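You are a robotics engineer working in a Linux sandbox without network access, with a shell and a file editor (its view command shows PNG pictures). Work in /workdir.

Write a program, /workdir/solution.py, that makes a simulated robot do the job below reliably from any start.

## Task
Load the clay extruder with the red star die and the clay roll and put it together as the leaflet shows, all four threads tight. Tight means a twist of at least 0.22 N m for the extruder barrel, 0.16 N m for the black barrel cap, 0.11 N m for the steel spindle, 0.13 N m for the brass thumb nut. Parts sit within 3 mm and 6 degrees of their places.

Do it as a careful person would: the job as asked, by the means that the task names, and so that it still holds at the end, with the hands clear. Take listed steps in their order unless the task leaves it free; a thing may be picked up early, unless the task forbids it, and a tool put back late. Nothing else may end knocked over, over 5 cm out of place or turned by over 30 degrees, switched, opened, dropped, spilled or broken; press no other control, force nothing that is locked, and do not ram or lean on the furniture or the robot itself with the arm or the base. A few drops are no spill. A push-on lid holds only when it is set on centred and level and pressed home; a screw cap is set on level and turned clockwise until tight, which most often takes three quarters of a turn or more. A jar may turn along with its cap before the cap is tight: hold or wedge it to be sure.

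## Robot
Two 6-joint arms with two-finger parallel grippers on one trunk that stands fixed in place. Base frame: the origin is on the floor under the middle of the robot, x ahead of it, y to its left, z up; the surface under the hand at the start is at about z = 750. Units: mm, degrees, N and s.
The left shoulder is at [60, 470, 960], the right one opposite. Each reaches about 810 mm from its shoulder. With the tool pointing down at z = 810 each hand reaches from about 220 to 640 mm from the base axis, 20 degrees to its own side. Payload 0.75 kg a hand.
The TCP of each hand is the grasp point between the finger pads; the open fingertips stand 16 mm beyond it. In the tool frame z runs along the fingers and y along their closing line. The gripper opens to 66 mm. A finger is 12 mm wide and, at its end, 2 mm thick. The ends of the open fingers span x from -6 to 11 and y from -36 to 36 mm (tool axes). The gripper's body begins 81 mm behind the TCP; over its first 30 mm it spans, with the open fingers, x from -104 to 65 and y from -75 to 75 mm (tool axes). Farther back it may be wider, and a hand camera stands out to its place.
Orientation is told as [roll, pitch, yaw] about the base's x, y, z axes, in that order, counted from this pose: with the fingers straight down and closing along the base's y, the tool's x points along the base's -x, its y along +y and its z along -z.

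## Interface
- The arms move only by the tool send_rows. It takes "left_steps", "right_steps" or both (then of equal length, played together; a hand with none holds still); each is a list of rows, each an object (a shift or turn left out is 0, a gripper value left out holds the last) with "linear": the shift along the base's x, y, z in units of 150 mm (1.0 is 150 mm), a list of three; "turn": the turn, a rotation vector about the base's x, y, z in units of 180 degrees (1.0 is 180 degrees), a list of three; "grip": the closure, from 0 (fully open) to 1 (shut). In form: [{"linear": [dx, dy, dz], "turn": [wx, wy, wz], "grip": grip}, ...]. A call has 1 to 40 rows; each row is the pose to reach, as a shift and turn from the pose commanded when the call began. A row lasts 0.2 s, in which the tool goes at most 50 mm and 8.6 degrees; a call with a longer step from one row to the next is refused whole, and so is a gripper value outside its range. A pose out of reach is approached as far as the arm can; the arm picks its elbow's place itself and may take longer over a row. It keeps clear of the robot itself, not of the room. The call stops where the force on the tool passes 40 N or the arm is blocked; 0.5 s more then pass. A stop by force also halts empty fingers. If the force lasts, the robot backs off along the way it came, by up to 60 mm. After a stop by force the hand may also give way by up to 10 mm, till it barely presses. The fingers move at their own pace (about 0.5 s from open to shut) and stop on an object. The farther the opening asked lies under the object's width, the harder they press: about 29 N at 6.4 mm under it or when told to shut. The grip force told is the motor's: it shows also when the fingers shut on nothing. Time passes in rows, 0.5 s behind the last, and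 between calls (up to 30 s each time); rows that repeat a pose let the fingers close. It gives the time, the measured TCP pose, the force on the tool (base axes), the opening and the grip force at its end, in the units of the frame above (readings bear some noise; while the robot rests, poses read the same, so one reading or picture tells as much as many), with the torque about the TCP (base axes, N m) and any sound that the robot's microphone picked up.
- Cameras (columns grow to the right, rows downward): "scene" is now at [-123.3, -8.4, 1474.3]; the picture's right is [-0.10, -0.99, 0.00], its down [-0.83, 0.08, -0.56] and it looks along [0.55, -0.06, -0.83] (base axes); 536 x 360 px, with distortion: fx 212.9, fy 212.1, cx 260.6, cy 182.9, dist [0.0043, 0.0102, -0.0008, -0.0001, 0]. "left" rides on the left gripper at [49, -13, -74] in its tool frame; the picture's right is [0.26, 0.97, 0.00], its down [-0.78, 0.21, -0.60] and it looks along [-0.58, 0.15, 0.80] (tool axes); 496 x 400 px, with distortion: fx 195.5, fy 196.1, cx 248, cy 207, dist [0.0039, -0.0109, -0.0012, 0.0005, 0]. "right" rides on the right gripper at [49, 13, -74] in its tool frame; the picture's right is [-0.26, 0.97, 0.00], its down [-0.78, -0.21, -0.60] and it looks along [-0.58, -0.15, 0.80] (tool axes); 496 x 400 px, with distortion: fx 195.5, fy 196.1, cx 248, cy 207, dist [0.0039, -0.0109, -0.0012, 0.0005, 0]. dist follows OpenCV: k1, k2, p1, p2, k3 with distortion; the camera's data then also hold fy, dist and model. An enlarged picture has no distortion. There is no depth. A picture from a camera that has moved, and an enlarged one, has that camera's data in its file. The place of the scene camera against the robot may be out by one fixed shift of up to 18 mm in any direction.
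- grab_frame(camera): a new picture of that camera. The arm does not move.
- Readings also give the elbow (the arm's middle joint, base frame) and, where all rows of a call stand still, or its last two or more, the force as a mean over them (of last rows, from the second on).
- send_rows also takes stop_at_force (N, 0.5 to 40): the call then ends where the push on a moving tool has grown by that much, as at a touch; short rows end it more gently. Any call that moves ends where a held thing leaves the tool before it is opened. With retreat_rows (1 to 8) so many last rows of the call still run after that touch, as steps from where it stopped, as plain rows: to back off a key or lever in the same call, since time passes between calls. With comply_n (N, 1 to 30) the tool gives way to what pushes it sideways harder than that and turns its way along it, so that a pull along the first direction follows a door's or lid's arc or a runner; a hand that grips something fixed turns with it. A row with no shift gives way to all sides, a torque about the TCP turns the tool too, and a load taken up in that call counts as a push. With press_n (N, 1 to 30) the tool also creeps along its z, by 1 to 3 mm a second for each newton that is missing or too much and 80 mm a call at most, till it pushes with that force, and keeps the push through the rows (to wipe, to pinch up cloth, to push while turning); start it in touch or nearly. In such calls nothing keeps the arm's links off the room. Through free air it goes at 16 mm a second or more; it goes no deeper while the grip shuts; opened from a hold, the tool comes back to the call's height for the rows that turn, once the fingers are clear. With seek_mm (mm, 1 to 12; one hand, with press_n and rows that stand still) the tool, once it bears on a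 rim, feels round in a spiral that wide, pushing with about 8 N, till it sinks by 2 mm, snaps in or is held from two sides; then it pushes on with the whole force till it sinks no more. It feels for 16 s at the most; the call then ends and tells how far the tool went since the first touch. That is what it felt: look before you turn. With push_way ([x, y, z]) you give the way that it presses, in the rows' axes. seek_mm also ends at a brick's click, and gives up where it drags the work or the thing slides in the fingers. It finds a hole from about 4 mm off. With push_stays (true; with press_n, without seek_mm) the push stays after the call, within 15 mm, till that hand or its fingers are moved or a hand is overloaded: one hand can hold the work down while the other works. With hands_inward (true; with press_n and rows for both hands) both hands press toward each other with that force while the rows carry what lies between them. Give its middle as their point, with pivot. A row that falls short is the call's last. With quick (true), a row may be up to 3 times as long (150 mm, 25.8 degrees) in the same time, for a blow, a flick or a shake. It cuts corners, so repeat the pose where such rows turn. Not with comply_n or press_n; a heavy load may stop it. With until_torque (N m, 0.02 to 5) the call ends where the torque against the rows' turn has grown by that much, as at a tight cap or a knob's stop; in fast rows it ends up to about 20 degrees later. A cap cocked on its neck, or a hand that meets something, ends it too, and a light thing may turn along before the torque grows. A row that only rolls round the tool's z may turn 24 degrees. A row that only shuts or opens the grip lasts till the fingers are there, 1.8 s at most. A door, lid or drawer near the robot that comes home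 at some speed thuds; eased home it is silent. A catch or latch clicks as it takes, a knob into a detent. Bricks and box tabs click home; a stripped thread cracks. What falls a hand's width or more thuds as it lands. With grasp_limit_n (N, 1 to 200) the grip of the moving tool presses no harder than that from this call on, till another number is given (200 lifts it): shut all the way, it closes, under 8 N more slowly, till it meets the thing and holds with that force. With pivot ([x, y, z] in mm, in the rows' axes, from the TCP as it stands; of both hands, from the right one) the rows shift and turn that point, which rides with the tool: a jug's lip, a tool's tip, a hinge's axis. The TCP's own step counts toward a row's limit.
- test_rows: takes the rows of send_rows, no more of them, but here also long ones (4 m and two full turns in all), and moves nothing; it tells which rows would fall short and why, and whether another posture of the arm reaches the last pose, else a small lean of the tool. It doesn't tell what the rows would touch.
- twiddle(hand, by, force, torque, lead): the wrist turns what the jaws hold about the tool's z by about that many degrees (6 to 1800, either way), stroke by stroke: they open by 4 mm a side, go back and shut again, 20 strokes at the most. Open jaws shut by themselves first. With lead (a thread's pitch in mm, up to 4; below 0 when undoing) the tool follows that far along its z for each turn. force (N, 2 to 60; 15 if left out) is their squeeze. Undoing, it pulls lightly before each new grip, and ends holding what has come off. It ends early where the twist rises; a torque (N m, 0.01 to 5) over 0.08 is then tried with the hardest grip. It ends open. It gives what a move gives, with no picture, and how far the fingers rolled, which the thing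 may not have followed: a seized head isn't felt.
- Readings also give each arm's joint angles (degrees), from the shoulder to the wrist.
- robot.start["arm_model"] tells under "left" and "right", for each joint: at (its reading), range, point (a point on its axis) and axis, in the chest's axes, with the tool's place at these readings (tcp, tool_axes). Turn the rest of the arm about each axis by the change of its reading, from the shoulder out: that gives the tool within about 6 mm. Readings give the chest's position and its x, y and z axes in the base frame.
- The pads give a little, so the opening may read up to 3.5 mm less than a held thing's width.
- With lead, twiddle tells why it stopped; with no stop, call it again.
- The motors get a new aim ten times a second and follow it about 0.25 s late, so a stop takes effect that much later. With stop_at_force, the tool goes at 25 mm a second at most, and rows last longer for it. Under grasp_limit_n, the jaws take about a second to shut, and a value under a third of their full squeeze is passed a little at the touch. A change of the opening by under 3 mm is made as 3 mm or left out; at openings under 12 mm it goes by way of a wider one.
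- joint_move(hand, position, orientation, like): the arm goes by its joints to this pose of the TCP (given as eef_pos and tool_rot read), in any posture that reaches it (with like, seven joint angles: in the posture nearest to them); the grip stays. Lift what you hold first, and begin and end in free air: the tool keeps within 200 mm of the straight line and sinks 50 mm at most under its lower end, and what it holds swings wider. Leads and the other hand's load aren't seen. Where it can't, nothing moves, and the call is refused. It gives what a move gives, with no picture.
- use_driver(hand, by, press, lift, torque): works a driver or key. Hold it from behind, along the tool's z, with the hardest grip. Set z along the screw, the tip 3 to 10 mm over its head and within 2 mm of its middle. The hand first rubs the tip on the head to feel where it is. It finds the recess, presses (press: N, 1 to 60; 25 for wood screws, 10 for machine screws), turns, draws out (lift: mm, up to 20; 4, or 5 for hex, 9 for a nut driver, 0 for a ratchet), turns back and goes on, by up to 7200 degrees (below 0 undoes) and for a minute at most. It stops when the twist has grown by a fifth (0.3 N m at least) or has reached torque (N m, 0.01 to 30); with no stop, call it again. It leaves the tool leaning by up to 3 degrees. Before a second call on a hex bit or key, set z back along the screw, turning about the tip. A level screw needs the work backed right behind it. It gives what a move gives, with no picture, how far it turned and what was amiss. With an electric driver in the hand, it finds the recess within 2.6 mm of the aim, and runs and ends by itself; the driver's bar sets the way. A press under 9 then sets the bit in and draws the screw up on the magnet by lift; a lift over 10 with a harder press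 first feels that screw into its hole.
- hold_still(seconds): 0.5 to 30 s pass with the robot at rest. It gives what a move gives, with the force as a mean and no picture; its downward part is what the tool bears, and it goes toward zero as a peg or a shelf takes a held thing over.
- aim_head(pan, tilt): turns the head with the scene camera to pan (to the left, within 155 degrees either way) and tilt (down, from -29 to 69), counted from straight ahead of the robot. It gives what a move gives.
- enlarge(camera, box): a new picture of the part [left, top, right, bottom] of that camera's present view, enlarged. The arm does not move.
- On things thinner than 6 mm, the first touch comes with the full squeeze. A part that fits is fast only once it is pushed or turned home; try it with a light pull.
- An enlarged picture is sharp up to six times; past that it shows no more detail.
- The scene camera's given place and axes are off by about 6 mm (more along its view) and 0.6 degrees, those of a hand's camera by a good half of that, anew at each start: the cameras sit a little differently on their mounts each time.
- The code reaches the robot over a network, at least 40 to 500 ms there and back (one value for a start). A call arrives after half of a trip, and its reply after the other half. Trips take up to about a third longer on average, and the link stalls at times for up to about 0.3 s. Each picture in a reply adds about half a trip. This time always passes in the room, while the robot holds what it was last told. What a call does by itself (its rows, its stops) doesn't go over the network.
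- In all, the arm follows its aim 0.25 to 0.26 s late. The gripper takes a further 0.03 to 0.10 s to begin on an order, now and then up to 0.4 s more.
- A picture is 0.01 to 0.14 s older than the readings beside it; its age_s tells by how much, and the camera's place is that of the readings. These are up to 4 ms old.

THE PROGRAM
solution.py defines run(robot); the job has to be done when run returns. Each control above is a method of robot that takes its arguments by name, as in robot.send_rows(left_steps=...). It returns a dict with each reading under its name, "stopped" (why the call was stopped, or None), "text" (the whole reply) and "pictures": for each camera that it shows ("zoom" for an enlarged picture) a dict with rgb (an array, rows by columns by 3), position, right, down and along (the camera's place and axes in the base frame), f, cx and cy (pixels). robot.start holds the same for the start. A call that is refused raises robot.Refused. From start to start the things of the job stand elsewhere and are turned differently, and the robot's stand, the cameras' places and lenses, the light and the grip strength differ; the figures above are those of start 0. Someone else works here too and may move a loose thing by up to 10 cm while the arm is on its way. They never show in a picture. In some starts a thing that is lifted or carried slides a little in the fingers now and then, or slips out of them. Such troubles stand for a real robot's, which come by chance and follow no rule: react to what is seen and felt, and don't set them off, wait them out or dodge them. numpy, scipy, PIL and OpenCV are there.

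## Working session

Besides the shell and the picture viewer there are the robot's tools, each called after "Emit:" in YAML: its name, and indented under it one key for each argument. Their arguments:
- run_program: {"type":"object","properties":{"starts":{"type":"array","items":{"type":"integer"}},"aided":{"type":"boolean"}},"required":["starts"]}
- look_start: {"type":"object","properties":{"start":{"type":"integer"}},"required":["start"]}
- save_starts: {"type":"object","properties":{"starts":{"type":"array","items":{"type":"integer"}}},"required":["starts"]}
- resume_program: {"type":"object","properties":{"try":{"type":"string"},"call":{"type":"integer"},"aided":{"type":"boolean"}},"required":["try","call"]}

Start 0 reads:
time_s: 0.0
left_eef_pos: [259.6, 129.7, 1094.8]
left_tool_rot: [1.1, 0.7, -0.1]
left_force: [0.7, -0.2, 0.1]
left_ft_torque: [0.03, 0.0, 0.03]
left_gripper_width: 65.9
left_gripper_force: 0.0
left_joint angles: [59.6, 8.4, 0.0, 72.8, 0.1, 100.1, 59.4]
left_elbow: [112.2, 382.0, 1248.1]
right_eef_pos: [329.6, -127.7, 1004.4]
right_tool_rot: [-1.0, 0.7, 0.2]
right_force: [-0.2, -0.5, 0.5]
right_ft_torque: [0.0, 0.04, 0.04]
right_gripper_width: 65.9
right_gripper_force: 0.0
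right_joint angles: [51.8, 16.3, 0.0, 78.9, 0.0, 86.1, 51.6]
right_elbow: [147.1, -359.1, 1230.8]
chest position: [0.0, -0.0, 960.3]
chest axes: [[1.0, 0.0, 0.0], [0.0, 1.0, 0.0], [0.0, 0.0, 1.0]]
head pan, tilt: [-5.7, 56.2]
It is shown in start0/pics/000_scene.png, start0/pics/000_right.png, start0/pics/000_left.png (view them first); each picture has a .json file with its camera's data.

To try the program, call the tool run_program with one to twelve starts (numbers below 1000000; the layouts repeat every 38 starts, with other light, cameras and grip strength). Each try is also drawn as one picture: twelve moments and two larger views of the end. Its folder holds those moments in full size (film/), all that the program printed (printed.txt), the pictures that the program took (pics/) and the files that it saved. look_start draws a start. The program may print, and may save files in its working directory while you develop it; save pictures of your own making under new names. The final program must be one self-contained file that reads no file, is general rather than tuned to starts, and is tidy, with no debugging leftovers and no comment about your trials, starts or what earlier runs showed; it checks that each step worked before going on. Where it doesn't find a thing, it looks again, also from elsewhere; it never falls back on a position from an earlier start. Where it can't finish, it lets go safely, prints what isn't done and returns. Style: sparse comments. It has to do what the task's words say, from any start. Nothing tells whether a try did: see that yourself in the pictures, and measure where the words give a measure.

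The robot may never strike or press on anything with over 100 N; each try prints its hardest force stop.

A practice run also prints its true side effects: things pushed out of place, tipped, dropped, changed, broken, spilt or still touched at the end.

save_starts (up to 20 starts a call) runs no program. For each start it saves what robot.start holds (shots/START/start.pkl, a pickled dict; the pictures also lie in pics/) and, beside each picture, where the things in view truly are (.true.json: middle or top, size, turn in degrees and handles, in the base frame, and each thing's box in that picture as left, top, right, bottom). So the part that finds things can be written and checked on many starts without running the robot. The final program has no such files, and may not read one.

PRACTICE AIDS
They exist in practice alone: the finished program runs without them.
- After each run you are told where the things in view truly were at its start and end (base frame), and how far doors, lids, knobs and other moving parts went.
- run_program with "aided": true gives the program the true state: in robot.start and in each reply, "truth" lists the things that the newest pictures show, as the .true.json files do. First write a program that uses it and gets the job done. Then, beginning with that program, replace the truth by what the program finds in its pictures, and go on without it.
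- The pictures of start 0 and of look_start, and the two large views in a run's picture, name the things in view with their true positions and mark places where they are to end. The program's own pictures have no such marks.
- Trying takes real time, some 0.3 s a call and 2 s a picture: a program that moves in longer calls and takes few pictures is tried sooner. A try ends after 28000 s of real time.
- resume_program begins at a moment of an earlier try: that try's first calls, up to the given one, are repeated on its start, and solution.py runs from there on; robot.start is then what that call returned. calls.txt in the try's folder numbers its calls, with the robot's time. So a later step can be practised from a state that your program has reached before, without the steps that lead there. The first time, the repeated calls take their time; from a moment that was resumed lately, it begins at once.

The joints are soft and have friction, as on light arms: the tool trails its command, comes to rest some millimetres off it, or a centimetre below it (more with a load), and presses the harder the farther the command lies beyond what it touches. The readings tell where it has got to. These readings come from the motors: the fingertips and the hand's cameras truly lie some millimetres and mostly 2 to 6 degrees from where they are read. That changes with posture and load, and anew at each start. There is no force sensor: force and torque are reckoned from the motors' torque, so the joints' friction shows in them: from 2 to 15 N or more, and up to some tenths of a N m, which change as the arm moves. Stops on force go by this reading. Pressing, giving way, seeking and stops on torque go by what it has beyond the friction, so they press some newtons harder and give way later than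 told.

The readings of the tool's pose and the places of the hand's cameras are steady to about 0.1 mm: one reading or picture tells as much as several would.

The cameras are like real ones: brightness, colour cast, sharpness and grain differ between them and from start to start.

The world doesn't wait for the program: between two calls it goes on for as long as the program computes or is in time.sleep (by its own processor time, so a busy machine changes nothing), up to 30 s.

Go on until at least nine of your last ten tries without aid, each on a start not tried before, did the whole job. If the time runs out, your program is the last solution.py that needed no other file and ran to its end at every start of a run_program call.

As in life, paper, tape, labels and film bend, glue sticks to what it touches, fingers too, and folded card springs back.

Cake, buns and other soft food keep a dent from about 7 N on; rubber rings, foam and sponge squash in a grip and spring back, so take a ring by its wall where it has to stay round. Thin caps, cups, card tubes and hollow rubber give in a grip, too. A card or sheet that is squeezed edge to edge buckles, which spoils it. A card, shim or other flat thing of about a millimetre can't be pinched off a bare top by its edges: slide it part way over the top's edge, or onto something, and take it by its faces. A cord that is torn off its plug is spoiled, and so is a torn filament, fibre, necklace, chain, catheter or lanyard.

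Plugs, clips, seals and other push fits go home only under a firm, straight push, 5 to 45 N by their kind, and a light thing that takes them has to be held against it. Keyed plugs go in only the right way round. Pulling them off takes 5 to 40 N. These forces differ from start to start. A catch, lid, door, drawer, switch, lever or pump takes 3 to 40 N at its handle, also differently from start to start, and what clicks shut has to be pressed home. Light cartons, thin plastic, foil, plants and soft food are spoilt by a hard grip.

```bash
cd /workdir; ls -laR . | head -60; cat start0/pics/*.json; nproc; free -g; python3 -V
```

```text
.:
total 16
drwxr-xr-x  4 agent agent 4096 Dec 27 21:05 .
drwxr-xr-x 22 root  root  4096 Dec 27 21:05 ..
drwxr-xr-x  2 agent agent 4096 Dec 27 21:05 pics
drwxr-xr-x  3 agent agent 4096 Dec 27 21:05 start0

./pics:
total 8
drwxr-xr-x 2 agent agent 4096 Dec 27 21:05 .
drwxr-xr-x 4 agent agent 4096 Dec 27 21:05 ..

./start0:
total 12
drwxr-xr-x 3 agent agent 4096 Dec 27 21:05 .
drwxr-xr-x 4 agent agent 4096 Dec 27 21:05 ..
drwxr-xr-x 2 agent agent 4096 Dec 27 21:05 pics

./start0/pics:
total 864
drwxr-xr-x 2 agent agent   4096 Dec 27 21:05 .
drwxr-xr-x 3 agent agent   4096 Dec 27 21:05 ..
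-rw-r--r-- 1 agent agent    273 Jan  1  1970 000_left.json
-rw-r--r-- 1 agent agent 300352 Jan  1  1970 000_left.png
-rw-r--r-- 1 agent agent    277 Jan  1  1970 000_right.json
-rw-r--r-- 1 agent agent 296418 Jan  1  1970 000_right.png
-rw-r--r-- 1 agent agent    271 Jan  1  1970 000_scene.json
-rw-r--r-- 1 agent agent 261398 Jan  1  1970 000_scene.png
{"position": [212.3, 114.3, 1170.0], "right": [-0.2538, 0.9671, 0.0216], "down": [0.7831, 0.1923, 0.5915], "along": [0.5678, 0.167, -0.806], "f": 195.5, "cx": 248.0, "cy": 207.0, "fy": 196.1, "dist": [0.0039, -0.0109, -0.0012, 0.0005, 0], "model": "radial", "age_s": 0.022}{"position": [281.4, -113.7, 1079.9], "right": [0.2531, 0.9672, -0.019], "down": [0.7841, -0.1936, 0.5898], "along": [0.5668, -0.1642, -0.8074], "f": 195.5, "cx": 248.0, "cy": 207.0, "fy": 196.1, "dist": [0.0039, -0.0109, -0.0012, 0.0005, 0], "model": "radial", "age_s": 0.036}{"position": [-123.3, -8.4, 1474.3], "right": [-0.1, -0.995, 0.0], "down": [-0.8271, 0.0831, -0.5558], "along": [0.553, -0.0556, -0.8313], "f": 212.9, "cx": 260.6, "cy": 182.9, "fy": 212.1, "dist": [0.0043, 0.0102, -0.0008, -0.0001, 0], "model": "radial", "age_s": 0.042}2
               total        used        free      shared  buff/cache   available
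Mem:               3           0           3           0           0           3
Swap:              0           0           0
Python 3.13.15
```

View /workdir/start0/pics/000_scene.png

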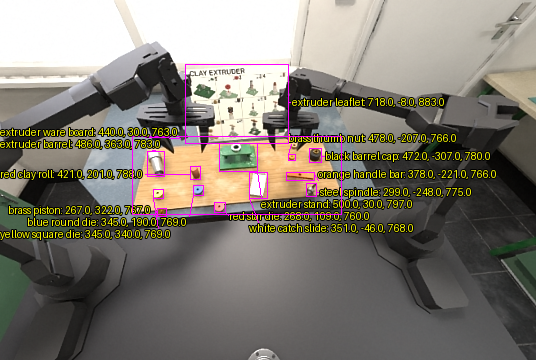

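View /workdir/start0/pics/000_right.png

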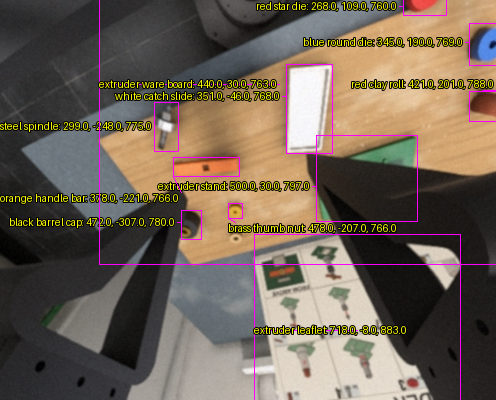

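View /workdir/start0/pics/000_left.png

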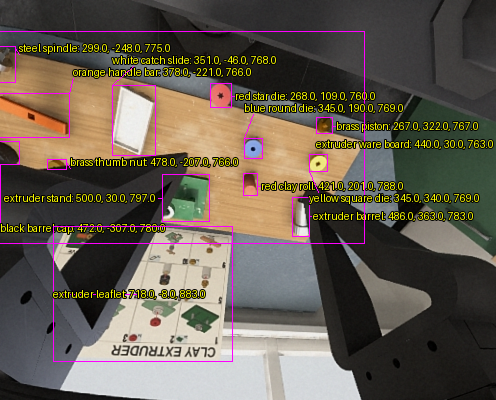

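Emit:
save_starts:
  starts: [0,1,2,3,4,5,6,7,8,9,10,11,12,13,14,15,16,17,18,19]

```text
shots/0: start.pkl, pics/000_scene.true.json, pics/000_right.true.json, pics/000_left.true.json
shots/1: start.pkl, pics/000_scene.true.json, pics/000_right.true.json, pics/000_left.true.json
shots/2: start.pkl, pics/000_scene.true.json, pics/000_right.true.json, pics/000_left.true.json
shots/3: start.pkl, pics/000_scene.true.json, pics/000_right.true.json, pics/000_left.true.json
shots/4: start.pkl, pics/000_scene.true.json, pics/000_right.true.json, pics/000_left.true.json
shots/5: start.pkl, pics/000_scene.true.json, pics/000_right.true.json, pics/000_left.true.json
shots/6: start.pkl, pics/000_scene.true.json, pics/000_right.true.json, pics/000_left.true.json
shots/7: start.pkl, pics/000_scene.true.json, pics/000_right.true.json, pics/000_left.true.json
shots/8: start.pkl, pics/000_scene.true.json, pics/000_right.true.json, pics/000_left.true.json
shots/9: start.pkl, pics/000_scene.true.json, pics/000_right.true.json, pics/000_left.true.json
shots/10: start.pkl, pics/000_scene.true.json, pics/000_right.true.json, pics/000_left.true.json
shots/11: start.pkl, pics/000_scene.true.json, pics/000_right.true.json, pics/000_left.true.json
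shots/12: start.pkl, pics/000_scene.true.json, pics/000_right.true.json, pics/000_left.true.json
shots/13: start.pkl, pics/000_scene.true.json, pics/000_right.true.json, pics/000_left.true.json
shots/14: start.pkl, pics/000_scene.true.json, pics/000_right.true.json, pics/000_left.true.json
shots/15: start.pkl, pics/000_scene.true.json, pics/000_right.true.json, pics/000_left.true.json
shots/16: start.pkl, pics/000_scene.true.json, pics/000_right.true.json, pics/000_left.true.json
shots/17: start.pkl, pics/000_scene.true.json, pics/000_right.true.json, pics/000_left.true.json
shots/18: start.pkl, pics/000_scene.true.json, pics/000_right.true.json, pics/000_left.true.json
shots/19: start.pkl, pics/000_scene.true.json, pics/000_right.true.json, pics/000_left.true.json
```

```bash
cd /workdir; cat > solution.py <<'EOF'
import numpy as np, pickle
from PIL import Image
def run(robot):
    print(robot.start.keys())
    print(robot.start['text'])
    print(robot.start['arm_model'])
    print([a for a in dir(robot) if not a.startswith('_')])
    print(robot.start.get('truth'))
    r = robot.enlarge(camera='scene', box=[180,60,296,145])
    print(r.keys(), r['text'])
    print({k:v for k,v in r['pictures']['zoom'].items() if k!='rgb'}, r['pictures']['zoom']['rgb'].shape)
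    r = robot.enlarge(camera='scene', box=[180,60,240,105])
    r = robot.enlarge(camera='scene', box=[236,60,296,105])
    r = robot.enlarge(camera='scene', box=[125,135,245,220])
    r = robot.enlarge(camera='scene', box=[215,135,335,220])
    r = robot.enlarge(camera='left', box=[50,225,235,365])
EOF
```

```text
(no output)
```

Emit:
run_program:
  starts: [0]
  aided: true

```text
start 0: the program ran to its end; ended at 1 s after 6 calls; force stops 0; side effects: none; picture: runs/002_start0/film.png
truly, at the start (base frame, mm): extruder stand middle [500.0, 30.0, 797.0], turned -90.0 degrees; red star die middle [268.0, 109.0, 760.0], turned 124.0 degrees; red clay roll middle [421.0, 201.0, 788.0], turned 33.0 degrees; brass piston middle [267.0, 322.0, 767.0], turned -178.0 degrees; orange handle bar middle [378.0, -221.0, 766.0], turned 76.0 degrees; white catch slide middle [351.0, -46.0, 768.0], turned -105.0 degrees; extruder barrel middle [486.0, 363.0, 783.0], turned -162.0 degrees; black barrel cap middle [472.0, -307.0, 780.0], turned -117.0 degrees; steel spindle middle [299.0, -248.0, 775.0], turned 30.0 degrees; brass thumb nut middle [478.0, -207.0, 766.0], turned -12.0 degrees; extruder ware board middle [440.0, 30.0, 763.0], turned -90.0 degrees; blue round die middle [345.0, 190.0, 769.0], turned -90.0 degrees; yellow square die middle [345.0, 340.0, 769.0], turned -90.0 degrees; extruder leaflet middle [718.0, -8.0, 883.0], turned -89.0 degrees
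truly, at the end (base frame, mm): extruder stand middle [500.0, 30.0, 797.0], turned -90.0 degrees; red star die middle [268.0, 109.0, 760.0], turned 124.0 degrees; red clay roll middle [421.0, 201.0, 788.0], turned 33.0 degrees; brass piston middle [267.0, 322.0, 767.0], turned -178.0 degrees; orange handle bar middle [378.0, -221.0, 766.0], turned 76.0 degrees; white catch slide middle [351.0, -46.0, 768.0], turned -105.0 degrees; extruder barrel middle [486.0, 363.0, 783.0], turned -162.0 degrees; black barrel cap middle [472.0, -307.0, 780.0], turned -117.0 degrees; steel spindle middle [299.0, -248.0, 775.0], turned 30.0 degrees; brass thumb nut middle [478.0, -207.0, 766.0], turned -12.0 degrees; extruder ware board middle [440.0, 30.0, 763.0], turned -90.0 degrees; blue round die middle [345.0, 190.0, 769.0], turned -90.0 degrees; yellow square die middle [345.0, 340.0, 769.0], turned -90.0 degrees; extruder leaflet middle [718.0, -8.0, 883.0], turned -89.0 degrees
, -0.017], [-0.0129, -0.017, -0.9998]]}}
['Refused', 'start']
[{'name': 'extruder stand', 'centre': [500.0, 30.0, 797.0], 'size': [160.0, 120.0, 74.0], 'yaw': -90.0, 'tilt': 0, 'foot_top_z': [760.0, 834.0]}, {'name': 'red star die', 'centre': [268.0, 109.0, 760.0], 'size': [37.0, 37.0, 18.0], 'yaw': 124.0, 'tilt': 6, 'foot_top_z': [748.0, 771.0]}, {'name': 'red clay roll', 'centre': [421.0, 201.0, 788.0], 'size': [28.0, 28.0, 56.0], 'yaw': 33.0, 'tilt': 0, 'foot_top_z': [760.0, 816.0]}, {'name': 'brass piston', 'centre': [267.0, 322.0, 767.0], 'size': [29.0, 29.0, 24.0], 'yaw': -178.0, 'tilt': 27, 'foot_top_z': [749.0, 784.0]}, {'name': 'orange handle bar', 'centre': [378.0, -221.0, 766.0], 'size': [110.0, 22.0, 12.0], 'yaw': 76.0, 'tilt': 0, 'foot_top_z': [760.0, 772.0]}, {'name': 'white catch slide',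 'centre': [351.0, -46.0, 768.0], 'size': [54.0, 110.0, 16.0], 'yaw': -105.0, 'tilt': 0, 'foot_top_z': [760.0, 776.0]}, {'name': 'extruder barrel', 'centre': [486.0, 363.0, 783.0], 'size': [52.0, 52.0, 92.0], 'yaw': -162.0, 'tilt': 97, 'foot_top_z': [752.0, 815.0]}, {'name': 'black barrel cap', 'centre': [472.0, -307.0, 780.0], 'size': [48.0, 48.0, 40.0], 'yaw': -117.0, 'tilt': 0, 'foot_top_z': [760.0, 800.0]}, {'name': 'steel spindle', 'centre': [299.0, -248.0, 775.0], 'size': [30.0, 30.0, 72.0], 'yaw': 30.0, 'tilt': 90, 'foot_top_z': [760.0, 790.0]}, {'name': 'brass thumb nut', 'centre': [478.0, -207.0, 766.0], 'size': [27.0, 27.0, 13.0], 'yaw': -12.0, 'tilt': 0, 'foot_top_z': [760.0, 773.0]}, {'name': 'extruder ware board', 'centre': [440.0, 30.0, 763.0], 'size': [800.0, 320.0, 26.0], 'yaw': -90.0, 'tilt': 0, 'foot_top_z': [750.0, 776.0]}, {'name': 'blue round die', 'centre': [345.0, 190.0, 769.0], 'size': [37.0, 37.0, 18.0], 'yaw': -90.0, 'tilt': 0, 'foot_top_z': [760.0, 778.0]}, {'name': 'yellow square die', 'centre': [345.0, 340.0, 769.0], 'size': [37.0, 37.0, 18.0], 'yaw': -90.0, 'tilt': 0, 'foot_top_z': [760.0, 778.0]}, {'name': 'extruder leaflet', 'centre': [718.0, -8.0, 883.0], 'size': [420.0, 193.0, 265.0], 'yaw': -89.0, 'tilt': 0, 'foot_top_z': [750.0, 1015.0]}]
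dict_keys(['stopped', 'text', '4.21 times; it has an f, cx and cy of its own', 'truth', 'pictures']) 4.21 times; it has an f, cx and cy of its own
{'position': array([-123.3,   -8.4, 1474.3]), 'right': array([-0.1  , -0.995,  0.   ]), 'down': array([-0.8271,  0.0831, -0.5558]), 'along': array([ 0.553 , -0.0556, -0.8313]), 'f': 896.4, 'cx': 362.8, 'cy': 517.2, 'age_s': 0.045} (357, 536, 3)
```

```bash
cd /workdir; ls -R runs | head -50; cat runs/002_start0/printed.txt | head -60; cat runs/002_start0/calls.txt; cat shots/0/pics/000_scene.true.json
```

```text
runs:
002_start0

runs/002_start0:
calls.txt
film
film.png
pics
printed.txt
solution.py

runs/002_start0/film:
00_0s.png
01_0s.png
02_0s.png
03_0s.png
04_0s.png
05_0s.png
06_1s.png
07_1s.png
08_1s.png
09_1s.png
10_1s.png
11_1s.png

runs/002_start0/pics:
000_left.json
000_left.png
000_right.json
000_right.png
000_scene.json
000_scene.png
001_zoom.json
001_zoom.png
002_zoom.json
002_zoom.png
003_zoom.json
003_zoom.png
004_zoom.json
004_zoom.png
005_zoom.json
005_zoom.png
006_zoom.json
006_zoom.png
dict_keys(['stopped', 'text', 'time_s', 'left_eef_pos', 'left_tool_rot', 'left_force', 'left_ft_torque', 'left_gripper_width', 'left_gripper_force', 'left_joint angles', 'left_elbow', 'right_eef_pos', 'right_tool_rot', 'right_force', 'right_ft_torque', 'right_gripper_width', 'right_gripper_force', 'right_joint angles', 'right_elbow', 'chest position', 'chest axes', 'head pan, tilt', 'truth', 'pictures', 'arm_model'])
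time_s: 0.0
left_eef_pos: [259.6, 129.7, 1094.8]
left_tool_rot: [1.1, 0.7, -0.1]
left_force: [0.7, -0.2, 0.1]
left_ft_torque: [0.03, 0.0, 0.03]
left_gripper_width: 65.9
left_gripper_force: 0.0
left_joint angles: [59.6, 8.4, 0.0, 72.8, 0.1, 100.1, 59.4]
left_elbow: [112.2, 382.0, 1248.1]
right_eef_pos: [329.6, -127.7, 1004.4]
right_tool_rot: [-1.0, 0.7, 0.2]
right_force: [-0.2, -0.5, 0.5]
right_ft_torque: [0.0, 0.04, 0.04]
right_gripper_width: 65.9
right_gripper_force: 0.0
right_joint angles: [51.8, 16.3, 0.0, 78.9, 0.0, 86.1, 51.6]
right_elbow: [147.1, -359.1, 1230.8]
chest position: [0.0, -0.0, 960.3]
chest axes: [[1.0, 0.0, 0.0], [0.0, 1.0, 0.0], [0.0, 0.0, 1.0]]
head pan, tilt: [-5.7, 56.2]
{'left': {'at': [59.57, 8.36, 0.0, 72.78, 0.07, 100.13, 59.43], 'range': [[-175.0, 175.0], [-104.0, 70.0], [0.0, 0.0], [2.0, 178.0], [-175.0, 175.0], [-105.0, 126.0], [-175.0, 175.0]], 'point': [[60.0, 470.0, -48.1], [60.0, 470.0, 0.0], [60.0, 470.0, 0.0], [111.9, 381.6, 288.2], [212.0, 211.2, 319.0], [262.0, 126.0, 334.3], [260.7, 127.9, 229.6]], 'axis': [[0.0, 0.0, -1.0], [0.8623, 0.5064, 0.0], [0.0, 0.0, 0.0], [0.8623, 0.5064, 0.0], [-0.5004, 0.852, -0.154], [0.8624, 0.5063, -0.0012], [0.0124, -0.0186, 0.9998]], 'slides': [False, False, False, False, False, False, False], 'tcp': [259.6, 129.7, 134.7], 'tool_axes': [[-0.9999, 0.0018, 0.0116], [0.002, 0.9998, 0.0186], [-0.0116, 0.0186, -0.9998]]}, 'right': {'at': [51.81, 16.27, 0.0, 78.93, 0.02, 86.05, 51.58], 'range': [[-175.0, 175.0], [-104.0, 70.0], [0.0, 0.0], [2.0, 178.0], [-175.0, 175.0], [-105.0, 126.0], [-175.0, 175.0]], 'point': [[60.0, -470.0, -48.0], [60.0, -470.0, 0.0], [60.0, -470.0, 0.0], [147.3, -359.0, 271.3], [270.4, -202.5, 253.2], [332.0, -124.2, 244.1], [330.6, -126.0, 139.4]], 'axis': [[0.0, 0.0, 1.0], [-0.786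, 0.6183, 0.0], [0.0, 0.0, 0.0], [-0.786, 0.6183, 0.0], [0.6157, 0.7827, -0.0906], [-0.7859, 0.6183, 0.0003], [-0.0137, -0.017, -0.9998]], 'slides': [False, False, False, False, False, False, False], 'tcp': [329.4, -127.6, 44.4], 'tool_axes': [[-0.9999, -0.0031, 0.013], [-0.0033, 0.9999, -0.017], [-0.0129, -0.017, -0.9998]]}}
['Refused', 'start']
[{'name': 'extruder stand', 'centre': [500.0, 30.0, 797.0], 'size': [160.0, 120.0, 74.0], 'yaw': -90.0, 'tilt': 0, 'foot_top_z': [760.0, 834.0]}, {'name': 'red star die', 'centre': [268.0, 109.0, 760.0], 'size': [37.0, 37.0, 18.0], 'yaw': 124.0, 'tilt': 6, 'foot_top_z': [748.0, 771.0]}, {'name': 'red clay roll', 'centre': [421.0, 201.0, 788.0], 'size': [28.0, 28.0, 56.0], 'yaw': 33.0, 'tilt': 0, 'foot_top_z': [760.0, 816.0]}, {'name': 'brass piston', 'centre': [267.0, 322.0, 767.0], 'size': [29.0, 29.0, 24.0], 'yaw': -178.0, 'tilt': 27, 'foot_top_z': [749.0, 784.0]}, {'name': 'orange handle bar', 'centre': [378.0, -221.0, 766.0], 'size': [110.0, 22.0, 12.0], 'yaw': 76.0, 'tilt': 0, 'foot_top_z': [760.0, 772.0]}, {'name': 'white catch slide', 'centre': [351.0, -46.0, 768.0], 'size': [54.0, 110.0, 16.0], 'yaw': -105.0, 'tilt': 0, 'foot_top_z': [760.0, 776.0]}, {'name': 'extruder barrel', 'centre': [486.0, 363.0, 783.0], 'size': [52.0, 52.0, 92.0], 'yaw': -162.0, 'tilt': 97, 'foot_top_z': [752.0, 815.0]}, {'name': 'black barrel cap', 'centre': [472.0, -307.0, 780.0], 'size': [48.0, 48.0, 40.0], 'yaw': -117.0, 'tilt': 0, 'foot_top_z': [760.0, 800.0]}, {'name': 'steel spindle', 'centre': [299.0, -248.0, 775.0], 'size': [30.0, 30.0, 72.0], 'yaw': 30.0, 'tilt': 90, 'foot_top_z': [760.0, 790.0]}, {'name': 'brass thumb nut', 'centre': [478.0, -207.0, 766.0], 'size': [27.0, 27.0, 13.0], 'yaw': -12.0, 'tilt': 0, 'foot_top_z': [760.0, 773.0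]}, {'name': 'extruder ware board', 'centre': [440.0, 30.0, 763.0], 'size': [800.0, 320.0, 26.0], 'yaw': -90.0, 'tilt': 0, 'foot_top_z': [750.0, 776.0]}, {'name': 'blue round die', 'centre': [345.0, 190.0, 769.0], 'size': [37.0, 37.0, 18.0], 'yaw': -90.0, 'tilt': 0, 'foot_top_z': [760.0, 778.0]}, {'name': 'yellow square die', 'centre': [345.0, 340.0, 769.0], 'size': [37.0, 37.0, 18.0], 'yaw': -90.0, 'tilt': 0, 'foot_top_z': [760.0, 778.0]}, {'name': 'extruder leaflet', 'centre': [718.0, -8.0, 883.0], 'size': [420.0, 193.0, 265.0], 'yaw': -89.0, 'tilt': 0, 'foot_top_z': [750.0, 1015.0]}]
dict_keys(['stopped', 'text', '4.21 times; it has an f, cx and cy of its own', 'truth', 'pictures']) 4.21 times; it has an f, cx and cy of its own
{'position': array([-123.3,   -8.4, 1474.3]), 'right': array([-0.1  , -0.995,  0.   ]), 'down': array([-0.8271,  0.0831, -0.5558]), 'along': array([ 0.553 , -0.0556, -0.8313]), 'f': 896.4, 'cx': 362.8, 'cy': 517.2, 'age_s': 0.045} (357, 536, 3)
1 0.1 s enlarge
2 0.2 s enlarge
3 0.3 s enlarge
4 0.4 s enlarge
5 0.6 s enlarge
6 0.7 s enlarge
{"time_s": 0.0, "things": [{"name": "extruder stand", "centre": [500.0, 30.0, 797.0], "size": [160.0, 120.0, 74.0], "yaw": -90.0, "tilt": 0, "foot_top_z": [760.0, 834.0], "box": [219, 143, 257, 171]}, {"name": "red star die", "centre": [268.0, 109.0, 760.0], "size": [37.0, 37.0, 18.0], "yaw": 124.0, "tilt": 6, "foot_top_z": [748.0, 771.0], "box": [214, 202, 225, 212]}, {"name": "red clay roll", "centre": [421.0, 201.0, 788.0], "size": [28.0, 28.0, 56.0], "yaw": 33.0, "tilt": 0, "foot_top_z": [760.0, 816.0], "box": [190, 166, 200, 179]}, {"name": "brass piston", "centre": [267.0, 322.0, 767.0], "size": [29.0, 29.0, 24.0], "yaw": -178.0, "tilt": 27, "foot_top_z": [749.0, 784.0], "box": [157, 208, 166, 216]}, {"name":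 "orange handle bar", "centre": [378.0, -221.0, 766.0], "size": [110.0, 22.0, 12.0], "yaw": 76.0, "tilt": 0, "foot_top_z": [760.0, 772.0], "box": [286, 172, 314, 180]}, {"name": "white catch slide", "centre": [351.0, -46.0, 768.0], "size": [54.0, 110.0, 16.0], "yaw": -105.0, "tilt": 0, "foot_top_z": [760.0, 776.0], "box": [249, 172, 267, 198]}, {"name": "extruder barrel", "centre": [486.0, 363.0, 783.0], "size": [52.0, 52.0, 92.0], "yaw": -162.0, "tilt": 97, "foot_top_z": [752.0, 815.0], "box": [147, 151, 164, 176]}, {"name": "black barrel cap", "centre": [472.0, -307.0, 780.0], "size": [48.0, 48.0, 40.0], "yaw": -117.0, "tilt": 0, "foot_top_z": [760.0, 800.0], "box": [309, 148, 321, 162]}, {"name": "steel spindle", "centre": [299.0, -248.0, 775.0], "size": [30.0, 30.0, 72.0], "yaw": 30.0, "tilt": 90, "foot_top_z": [760.0, 790.0], "box": [306, 183, 316, 196]}, {"name": "brass thumb nut", "centre": [478.0, -207.0, 766.0], "size": [27.0, 27.0, 13.0], "yaw": -12.0, "tilt": 0, "foot_top_z": [760.0, 773.0], "box": [288, 154, 295, 160]}, {"name": "extruder ware board", "centre": [440.0, 30.0, 763.0], "size": [800.0, 320.0, 26.0], "yaw": -90.0, "tilt": 0, "foot_top_z": [750.0, 776.0], "box": [132, 136, 341, 214]}, {"name": "blue round die", "centre": [345.0, 190.0, 769.0], "size": [37.0, 37.0, 18.0], "yaw": -90.0, "tilt": 0, "foot_top_z": [760.0, 778.0], "box": [193, 185, 203, 195]}, {"name": "yellow square die", "centre": [345.0, 340.0, 769.0], "size": [37.0, 37.0, 18.0], "yaw": -90.0, "tilt": 0, "foot_top_z": [760.0, 778.0], "box": [153, 189, 163, 198]}, {"name": "extruder leaflet", "centre": [718.0, -8.0, 883.0], "size": [420.0, 193.0, 265.0], "yaw": -89.0, "tilt": 0, "foot_top_z": [750.0, 1015.0], "box": [185, 64, 288, 143]}]}
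```

View /workdir/runs/002_start0/film.png

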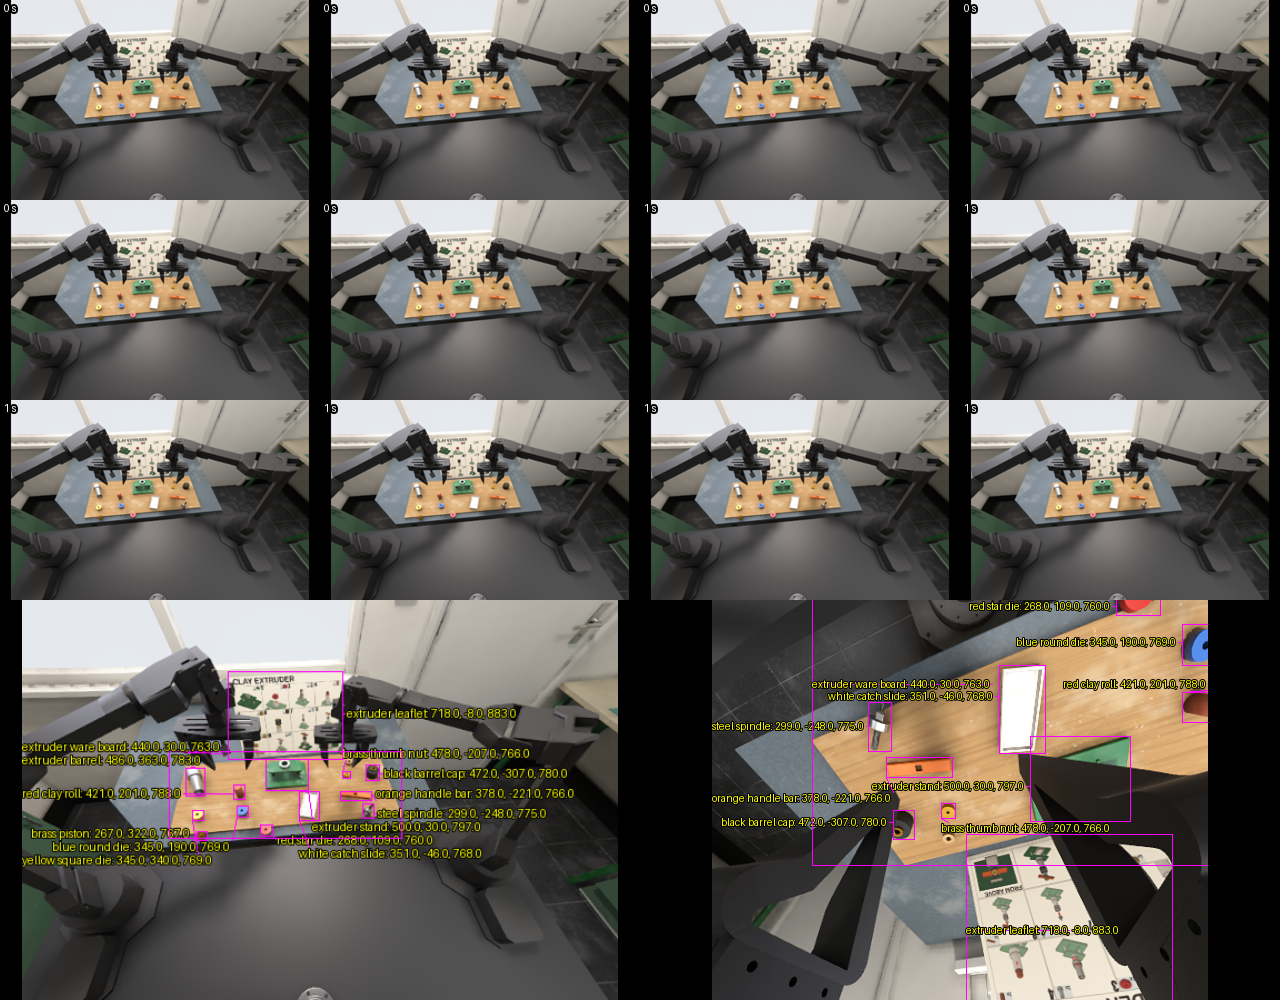

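View /workdir/runs/002_start0/pics/001_zoom.png

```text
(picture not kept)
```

View /workdir/runs/002_start0/pics/004_zoom.png

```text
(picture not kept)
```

View /workdir/runs/002_start0/pics/005_zoom.png

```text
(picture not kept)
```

View /workdir/runs/002_start0/pics/006_zoom.png

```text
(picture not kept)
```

```bash
cd /workdir; python3 - <<'EOF'
import json,glob,pickle
from collections import defaultdict
D=defaultdict(list)
for s in range(20):
    seen={}
    for c in ['scene','left','right']:
        t=json.load(open(f'shots/{s}/pics/000_{c}.true.json'))
        for th in t['things']: seen[th['name']]=th
    for n,th in seen.items(): D[n].append((s,th))
for n in D:
    print(n, D[n][0][1]['size'])
    for s,th in D[n]:
        print('   ',s,[int(v) for v in th['centre']],int(th['yaw']),th['tilt'], '' if th['size']==D[n][0][1]['size'] else th['size'], end=';')
    print()
for s in range(20):
    st=pickle.load(open(f'shots/{s}/start.pkl','rb'))
    print(s, st['left_eef_pos'], st['right_eef_pos'], st['head pan, tilt'], st['chest position'], st['pictures']['scene']['position'], st['pictures']['scene']['f'], st['pictures']['left']['f'], st['pictures']['left']['rgb'].shape, st['pictures']['scene']['rgb'].shape)
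EOF
```

```text
extruder stand [160.0, 120.0, 74.0]
    0 [500, 30, 797] -90 0 ;    1 [550, -20, 797] -90 0 ;    2 [500, -70, 797] -90 0 ;    3 [500, 130, 797] -90 0 ;    4 [500, 30, 797] -90 0 ;    5 [550, 30, 797] -90 0 ;    6 [500, 30, 797] -90 0 ;    7 [477, -37, 797] 77 0 ;    8 [550, 80, 797] -90 0 ;    9 [550, 80, 797] -90 0 ;    10 [500, -70, 797] -90 0 ;    11 [442, -337, 797] -169 0 ;    12 [550, 18, 797] -74 0 ;    13 [514, 102, 797] -73 0 ;    14 [500, 30, 797] -90 0 ;    15 [550, 80, 797] -90 0 ;    16 [600, 30, 797] -90 0 ;    17 [500, 80, 797] -90 0 ;    18 [550, -20, 797] -90 0 ;    19 [550, -20, 797] -90 0 ;
red star die [37.0, 37.0, 18.0]
    0 [268, 109, 760] 124 6 ;    1 [319, 232, 760] 125 6 ;    2 [494, 162, 769] 94 0 ;    3 [559, 427, 769] -148 0 ;    4 [522, 343, 769] -101 0 ;    5 [571, 341, 769] 173 0 ;    6 [555, 256, 769] 133 0 ;    7 [397, 293, 769] -37 0 ;    8 [482, 272, 769] 27 0 ;    9 [463, 338, 769] 107 0 ;    10 [379, 36, 769] 168 0 ;    11 [458, 114, 769] 125 0 ;    12 [522, 334, 769] -33 0 ;    13 [445, 347, 769] -68 0 ;    14 [410, 172, 769] 11 0 ;    15 [557, 335, 769] -95 0 ;    16 [366, 251, 760] 138 5 ;    17 [452, 241, 769] -73 0 ;    18 [453, 166, 769] -61 0 ;    19 [621, 258, 769] -106 0 ;
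red clay roll [28.0, 28.0, 56.0]
    0 [421, 201, 788] 33 0 ;    1 [408, 84, 788] -77 0 ;    2 [562, 145, 788] 17 0 ;    3 [554, 364, 788] -116 0 ;    4 [541, 254, 788] 113 0 ;    5 [569, 245, 788] 35 0 ;    6 [527, 339, 788] 54 0 ;    7 [557, 253, 788] -156 0 ;    8 [473, 375, 788] -66 0 ;    9 [588, -58, 788] -47 0 ;    10 [428, 249, 788] -68 0 ;    11 [274, -90, 788] 94 0 ;    12 [334, 74, 788] 44 0 ;    13 [457, -95, 788] 14 0 ;    14 [569, 139, 788] -87 0 ;    15 [566, 281, 788] 14 0 ;    16 [501, 336, 788] 102 0 ;    17 [542, 339, 788] 52 0 ;    18 [492, 323, 788] -90 0 ;    19 [624, 144, 788] -63 0 ;
brass piston [29.0, 29.0, 24.0]
    0 [267, 322, 767] -178 27 ;    1 [580, 257, 772] 107 0 ;    2 [417, 236, 772] 147 0 ;    3 [356, 366, 772] -43 0 ;    4 [269, 239, 767] -92 33 ;    5 [312, 298, 762] -83 0 ;    6 [425, 150, 772] 0 0 ;    7 [315, 140, 772] 31 0 ;    8 [553, 249, 772] -123 0 ;    9 [360, 329, 772] -102 0 ;    10 [267, 82, 767] -166 28 ;    11 [405, 185, 772] -35 0 ;    12 [493, 211, 772] 170 0 ;    13 [340, 249, 772] -41 0 ;    14 [471, 329, 772] 40 0 ;    15 [311, 356, 762] 28 0 ;    16 [649, 194, 772] -16 0 ;    17 [382, 176, 772] 1 0 ;    18 [509, 265, 772] -100 0 ;    19 [311, 122, 762] 169 0 ;
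orange handle bar [110.0, 22.0, 12.0]
    0 [378, -221, 766] 76 0 ;    1 [521, -329, 766] -85 0 ;    2 [411, -317, 766] -142 0 ;    3 [491, -115, 766] -93 0 ;    4 [511, -202, 766] -155 0 ;    5 [445, -92, 766] 11 0 ;    6 [365, -136, 766] 69 0 ;    7 [303, -239, 766] -104 0 ;    8 [475, -254, 766] -146 0 ;    9 [614, -276, 766] 54 0 ;    10 [302, -341, 766] 43 0 ;    11 [312, -177, 766] -77 0 ;    12 [340, -146, 766] 117 0 ;    13 [437, -291, 766] 162 0 ;    14 [311, -108, 766] 26 0 ;    15 [353, -139, 766] -113 0 ;    16 [412, -206, 766] 163 0 ;    17 [312, -198, 766] 9 0 ;    18 [441, -226, 766] -35 0 ;    19 [500, -336, 766] 130 0 ;
white catch slide [54.0, 110.0, 16.0]
    0 [351, -46, 768] -105 0 ;    1 [576, 136, 768] 50 0 ;    2 [345, -70, 768] 0 0 ;    3 [361, 194, 768] 153 0 ;    4 [310, 50, 768] 141 0 ;    5 [341, -156, 768] 176 0 ;    6 [323, 93, 768] 59 0 ;    7 [467, 196, 768] 94 0 ;    8 [456, -133, 768] -78 0 ;    9 [376, 4, 768] 115 0 ;    10 [367, -60, 768] 160 0 ;    11 [344, 45, 768] -152 0 ;    12 [411, 12, 768] -14 0 ;    13 [360, -40, 768] -94 0 ;    14 [294, 18, 768] 14 0 ;    15 [404, 24, 768] 111 0 ;    16 [460, 84, 768] -22 0 ;    17 [310, -59, 768] 14 0 ;    18 [402, -102, 768] -13 0 ;    19 [370, -15, 768] 118 0 ;
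extruder barrel [52.0, 52.0, 92.0]
    0 [486, 363, 783] -162 97 ;    1 [470, 309, 783] -14 97 ;    2 [484, 59, 783] -123 97 ;    3 [537, 256, 783] -128 97 ;    4 [449, 281, 783] -31 97 ;    5 [511, 173, 783] 40 97 ;    6 [506, 156, 783] 6 97 ;    7 [408, 380, 783] 118 97 ;    8 [552, 417, 783] 71 97 ;    9 [479, 422, 783] -34 97 ;    10 [534, 201, 783] 169 97 ;    11 [545, 257, 783] 90 97 ;    12 [610, 171, 783] -39 97 ;    13 [517, 365, 783] 100 97 ;    14 [410, 264, 783] -9 97 ;    15 [569, 219, 783] 45 97 ;    16 [610, 253, 783] -90 97 ;    17 [555, 246, 783] 10 97 ;    18 [402, 37, 783] 78 97 ;    19 [463, 298, 783] 13 97 ;
black barrel cap [48.0, 48.0, 40.0]
    0 [472, -307, 780] -117 0 ;    1 [499, -164, 780] 7 0 ;    2 [508, -387, 780] 11 0 ;    3 [284, 39, 780] -122 0 ;    4 [496, -323, 780] 31 0 ;    5 [571, -160, 780] -22 0 ;    6 [564, -93, 780] -175 0 ;    7 [553, -291, 780] 174 0 ;    8 [317, -186, 777] 119 19 ;    9 [338, -198, 780] -152 0 ;    10 [447, -388, 780] 62 0 ;    11 [485, -217, 780] -106 0 ;    12 [581, -376, 780] -138 0 ;    13 [388, -127, 780] 175 0 ;    14 [374, -246, 780] 31 0 ;    15 [521, -134, 780] -26 0 ;    16 [514, -106, 780] -69 0 ;    17 [472, -94, 780] 104 0 ;    18 [683, -302, 770] -156 0 ;    19 [525, -179, 780] 92 0 ;
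steel spindle [30.0, 30.0, 72.0]
    0 [299, -248, 775] 30 90 ;    1 [604, -314, 775] 105 90 ;    2 [289, -181, 775] 139 90 ;    3 [424, -179, 775] 121 90 ;    4 [484, -83, 775] -37 90 ;    5 [510, -296, 775] -49 90 ;    6 [298, -268, 775] -19 90 ;    7 [537, -173, 775] 115 90 ;    8 [556, -48, 775] 46 90 ;    9 [526, -151, 775] -37 90 ;    10 [497, -199, 775] -101 90 ;    11 [375, -151, 775] 139 90 ;    12 [503, -240, 775] 65 90 ;    13 [584, -288, 775] -19 90 ;    14 [578, -310, 775] 32 90 ;    15 [441, -185, 775] 49 90 ;    16 [726, -267, 765] 105 90 ;    17 [501, -180, 775] -104 90 ;    18 [344, -282, 775] -4 90 ;    19 [309, -254, 765] -103 90 ;
brass thumb nut [27.0, 27.0, 13.0]
    0 [478, -207, 766] -12 0 ;    1 [336, -131, 766] 54 0 ;    2 [270, -10, 762] 107 30 ;    3 [461, 5, 766] 81 0 ;    4 [389, -60, 766] -93 0 ;    5 [438, -194, 766] 144 0 ;    6 [598, -231, 766] -148 0 ;    7 [387, -188, 766] -34 0 ;    8 [320, -94, 762] -53 28 ;    9 [468, -208, 766] 8 0 ;    10 [369, -171, 766] -88 0 ;    11 [376, -222, 766] -6 0 ;    12 [585, -130, 766] -31 0 ;    13 [475, -157, 766] -70 0 ;    14 [399, -164, 766] -70 0 ;    15 [311, -2, 756] 106 0 ;    16 [368, -2, 762] -91 26 ;    17 [450, -216, 766] 69 0 ;    18 [453, -318, 766] -12 0 ;    19 [450, -141, 766] -19 0 ;
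extruder ware board [800.0, 320.0, 26.0]
    0 [440, 30, 763] -90 0 ;    1 [490, -20, 763] -90 0 ;    2 [440, -70, 763] -90 0 ;    3 [440, 130, 763] -90 0 ;    4 [440, 30, 763] -90 0 ;    5 [490, 30, 763] -90 0 ;    6 [440, 30, 763] -90 0 ;    7 [432, 37, 763] -89 0 ;    8 [490, 80, 763] -90 0 ;    9 [490, 80, 763] -90 0 ;    10 [440, -70, 763] -90 0 ;    11 [428, -21, 763] -89 0 ;    12 [490, -20, 763] -90 0 ;    13 [440, 30, 763] -90 0 ;    14 [440, 30, 763] -90 0 ;    15 [490, 80, 763] -90 0 ;    16 [540, 30, 763] -90 0 ;    17 [440, 80, 763] -90 0 ;    18 [490, -20, 763] -90 0 ;    19 [490, -20, 763] -90 0 ;
blue round die [37.0, 37.0, 18.0]
    0 [345, 190, 769] -90 0 ;    1 [395, 140, 769] -90 0 ;    2 [345, 90, 769] -90 0 ;    3 [345, 290, 769] -90 0 ;    4 [345, 190, 769] -90 0 ;    5 [395, 190, 769] -90 0 ;    6 [345, 190, 769] -90 0 ;    7 [335, 196, 769] -89 0 ;    8 [395, 240, 769] -90 0 ;    9 [395, 240, 769] -90 0 ;    10 [345, 90, 769] -90 0 ;    11 [331, 138, 769] -89 0 ;    12 [395, 140, 769] -90 0 ;    13 [345, 190, 769] -90 0 ;    14 [345, 190, 769] -90 0 ;    15 [395, 240, 769] -90 0 ;    16 [445, 190, 769] -90 0 ;    17 [345, 240, 769] -90 0 ;    18 [395, 140, 769] -90 0 ;    19 [395, 140, 769] -90 0 ;
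yellow square die [37.0, 37.0, 18.0]
    0 [345, 340, 769] -90 0 ;    1 [395, 290, 769] -90 0 ;    2 [345, 240, 769] -90 0 ;    3 [345, 440, 769] -90 0 ;    4 [345, 340, 769] -90 0 ;    5 [395, 340, 769] -90 0 ;    6 [345, 340, 769] -90 0 ;    7 [333, 346, 769] -89 0 ;    8 [395, 390, 769] -90 0 ;    9 [395, 390, 769] -90 0 ;    10 [345, 240, 769] -90 0 ;    11 [330, 288, 769] -89 0 ;    12 [395, 290, 769] -90 0 ;    13 [345, 340, 769] -90 0 ;    14 [345, 340, 769] -90 0 ;    15 [395, 390, 769] -90 0 ;    16 [445, 340, 769] -90 0 ;    17 [345, 390, 769] -90 0 ;    18 [395, 290, 769] -90 0 ;    19 [395, 290, 769] -90 0 ;
extruder leaflet [420.0, 193.0, 265.0]
    0 [718, -8, 883] -89 0 ;    1 [774, -4, 883] -92 0 ;    2 [736, -43, 883] -92 0 ;    4 [721, -14, 883] -94 0 ;    5 [777, -12, 883] -88 0 ;    6 [711, 33, 883] -91 0 ;    7 [731, 47, 883] -96 0 ;    8 [764, 135, 883] -89 0 ;    10 [720, -69, 883] -92 0 ;    11 [727, 17, 883] -95 0 ;    13 [737, 69, 883] -91 0 ;    14 [719, 15, 883] -88 0 ;    17 [720, 96, 883] -91 0 ;
0 [259.6, 129.7, 1094.8] [329.6, -127.7, 1004.4] [-5.7, 56.2] [0.0, -0.0, 960.3] [-123.3   -8.4 1474.3] 212.9 195.5 (400, 496, 3) (360, 536, 3)
1 [386.4, 155.9, 980.2] [362.5, -206.7, 1011.6] [13.2, 56.1] [-0.0, 0.1, 959.9] [-125.    19.3 1474.5] 222.5 195.5 (400, 496, 3) (360, 536, 3)
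2 [348.5, 56.4, 1033.5] [351.8, -225.6, 1030.7] [6.9, 48.9] [-0.1, -0.1, 960.1] [-114.    11.1 1485.7] 260.4 195.5 (400, 496, 3) (360, 536, 3)
3 [299.2, 189.6, 1084.0] [341.6, -84.7, 1017.6] [16.9, 52.6] [0.1, -0.0, 960.0] [-121.9   25.9 1479.6] 213.0 195.5 (400, 496, 3) (360, 536, 3)
4 [299.1, 189.4, 1095.8] [342.0, -81.0, 979.8] [-14.9, 56.4] [-0.0, 0.0, 959.9] [-126.1  -21.5 1474. ] 218.2 195.5 (400, 496, 3) (360, 536, 3)
5 [331.6, 122.0, 1011.6] [377.2, -177.8, 981.1] [-0.1, 50.8] [0.0, 0.0, 960.1] [-1.1560e+02 -2.0000e-01  1.4826e+03] 282.7 195.5 (400, 496, 3) (360, 536, 3)
6 [361.2, 210.9, 1051.7] [335.4, -108.9, 1010.1] [15.2, 44.0] [0.0, -0.1, 959.9] [-111.3   26.1 1493.9] 222.1 195.5 (400, 496, 3) (360, 536, 3)
7 [407.6, 227.3, 1017.7] [320.4, -148.2, 1018.8] [4.7, 60.0] [0.2, -0.0, 960.0] [-128.7    6.3 1469. ] 243.2 195.5 (400, 496, 3) (360, 536, 3)
8 [442.6, 343.3, 1009.1] [283.8, -48.1, 1045.7] [4.9, 50.1] [-0.1, 0.0, 960.0] [-115.2    7.8 1483.7] 244.9 195.5 (400, 496, 3) (360, 536, 3)
9 [308.4, 174.8, 1083.6] [386.5, -156.0, 980.5] [13.7, 42.5] [0.0, 0.0, 960.0] [-109.    23.8 1496.5] 205.1 195.5 (400, 496, 3) (360, 536, 3)
10 [333.3, 118.9, 1047.8] [379.7, -173.0, 980.5] [-1.4, 61.2] [-0.0, -0.0, 959.9] [-130.3   -1.9 1467.2] 226.1 195.5 (400, 496, 3) (360, 536, 3)
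11 [350.5, 37.8, 979.2] [366.5, -394.7, 1007.7] [-16.2, 57.2] [0.0, -0.1, 960.0] [-127.6  -23.1 1472.8] 266.1 195.5 (400, 496, 3) (360, 536, 3)
12 [315.9, 160.1, 1090.0] [321.8, -146.0, 1032.8] [-5.3, 42.8] [0.1, 0.1, 959.9] [-107.    -9.3 1495.9] 219.2 195.5 (400, 496, 3) (360, 536, 3)
13 [331.9, 121.1, 981.3] [331.2, -122.4, 1010.9] [11.2, 61.2] [0.2, 0.2, 960.0] [-131.8   15.  1467.2] 230.5 195.5 (400, 496, 3) (360, 536, 3)
14 [378.5, 176.3, 980.6] [312.4, -164.9, 1061.8] [16.1, 60.3] [-0.1, 0.0, 960.0] [-132.    21.6 1468.5] 208.8 195.5 (400, 496, 3) (360, 536, 3)
15 [351.7, 227.8, 1078.9] [326.7, -131.4, 980.8] [11.4, 46.3] [-0.1, -0.0, 960.0] [-112.2   19.  1490. ] 224.1 195.5 (400, 496, 3) (360, 536, 3)
16 [365.8, 202.2, 1011.5] [319.4, -151.0, 1016.4] [0.4, 46.2] [-0.2, 0.2, 960.2] [-1.1010e+02  6.0000e-01  1.4902e+03] 218.7 195.5 (400, 496, 3) (360, 536, 3)
17 [364.5, 205.0, 1035.4] [330.3, -123.7, 981.0] [9.0, 50.6] [-0.0, -0.0, 959.9] [-116.5   14.3 1482.9] 278.0 195.5 (400, 496, 3) (360, 536, 3)
18 [337.8, 101.9, 979.9] [355.4, -220.3, 1067.0] [-5.2, 54.3] [-0.0, -0.1, 960.1] [-120.6   -7.8 1477.1] 219.7 195.5 (400, 496, 3) (360, 536, 3)
19 [336.2, 108.5, 1012.2] [311.4, -167.8, 1055.9] [7.3, 42.4] [0.1, 0.1, 960.1] [-106.9   12.8 1496.6] 234.2 195.5 (400, 496, 3) (360, 536, 3)
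```

```bash
cd /workdir; cat > solution.py <<'EOF'
import numpy as np, pickle
from PIL import Image
def run(robot):
    n=6
    r=robot.send_rows(left_steps=[{'linear':[0,(i+1)/n*1.6,0]} for i in range(n)], right_steps=[{'linear':[0,-(i+1)/n*1.6,0]} for i in range(n)])
    print(r['text'], r.keys(), r['pictures'].keys())
    r=robot.aim_head(pan=0,tilt=35)
    print(r['text'], r['pictures'].keys())
    r=robot.grab_frame(camera='scene')
    print(r['text'], r.keys())
    for t in r['truth']:
        print(t)
    p=r['pictures']['scene']
    def pr(X):
        d=np.array(X)-p['position']; return p['cx']+p['f']*(d@p['right'])/(d@p['along']), p['cy']+p['f']*(d@p['down'])/(d@p['along'])
    print(pr([718,-8,883]))
    u,v=pr([718,-8,883])
    robot.enlarge(camera='scene', box=[int(u-60),int(v-40),int(u+60),int(v+40)])
    for du in (-25,25):
        for dv in (-16,16):
            robot.enlarge(camera='scene', box=[int(u+du-30),int(v+dv-20),int(u+du+30),int(v+dv+20)])
EOF
python3 - <<'EOF'
from PIL import Image
ims=[Image.open(f'/workdir/shots/{s}/pics/000_scene.png').convert('RGB') for s in range(20)]
W=Image.new('RGB',(536*3,360*4))
for i in range(12): W.paste(ims[i],((i%3)*536,(i//3)*360))
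W.save('/tmp/m1.png')
EOF
```

```text
(no output)
```

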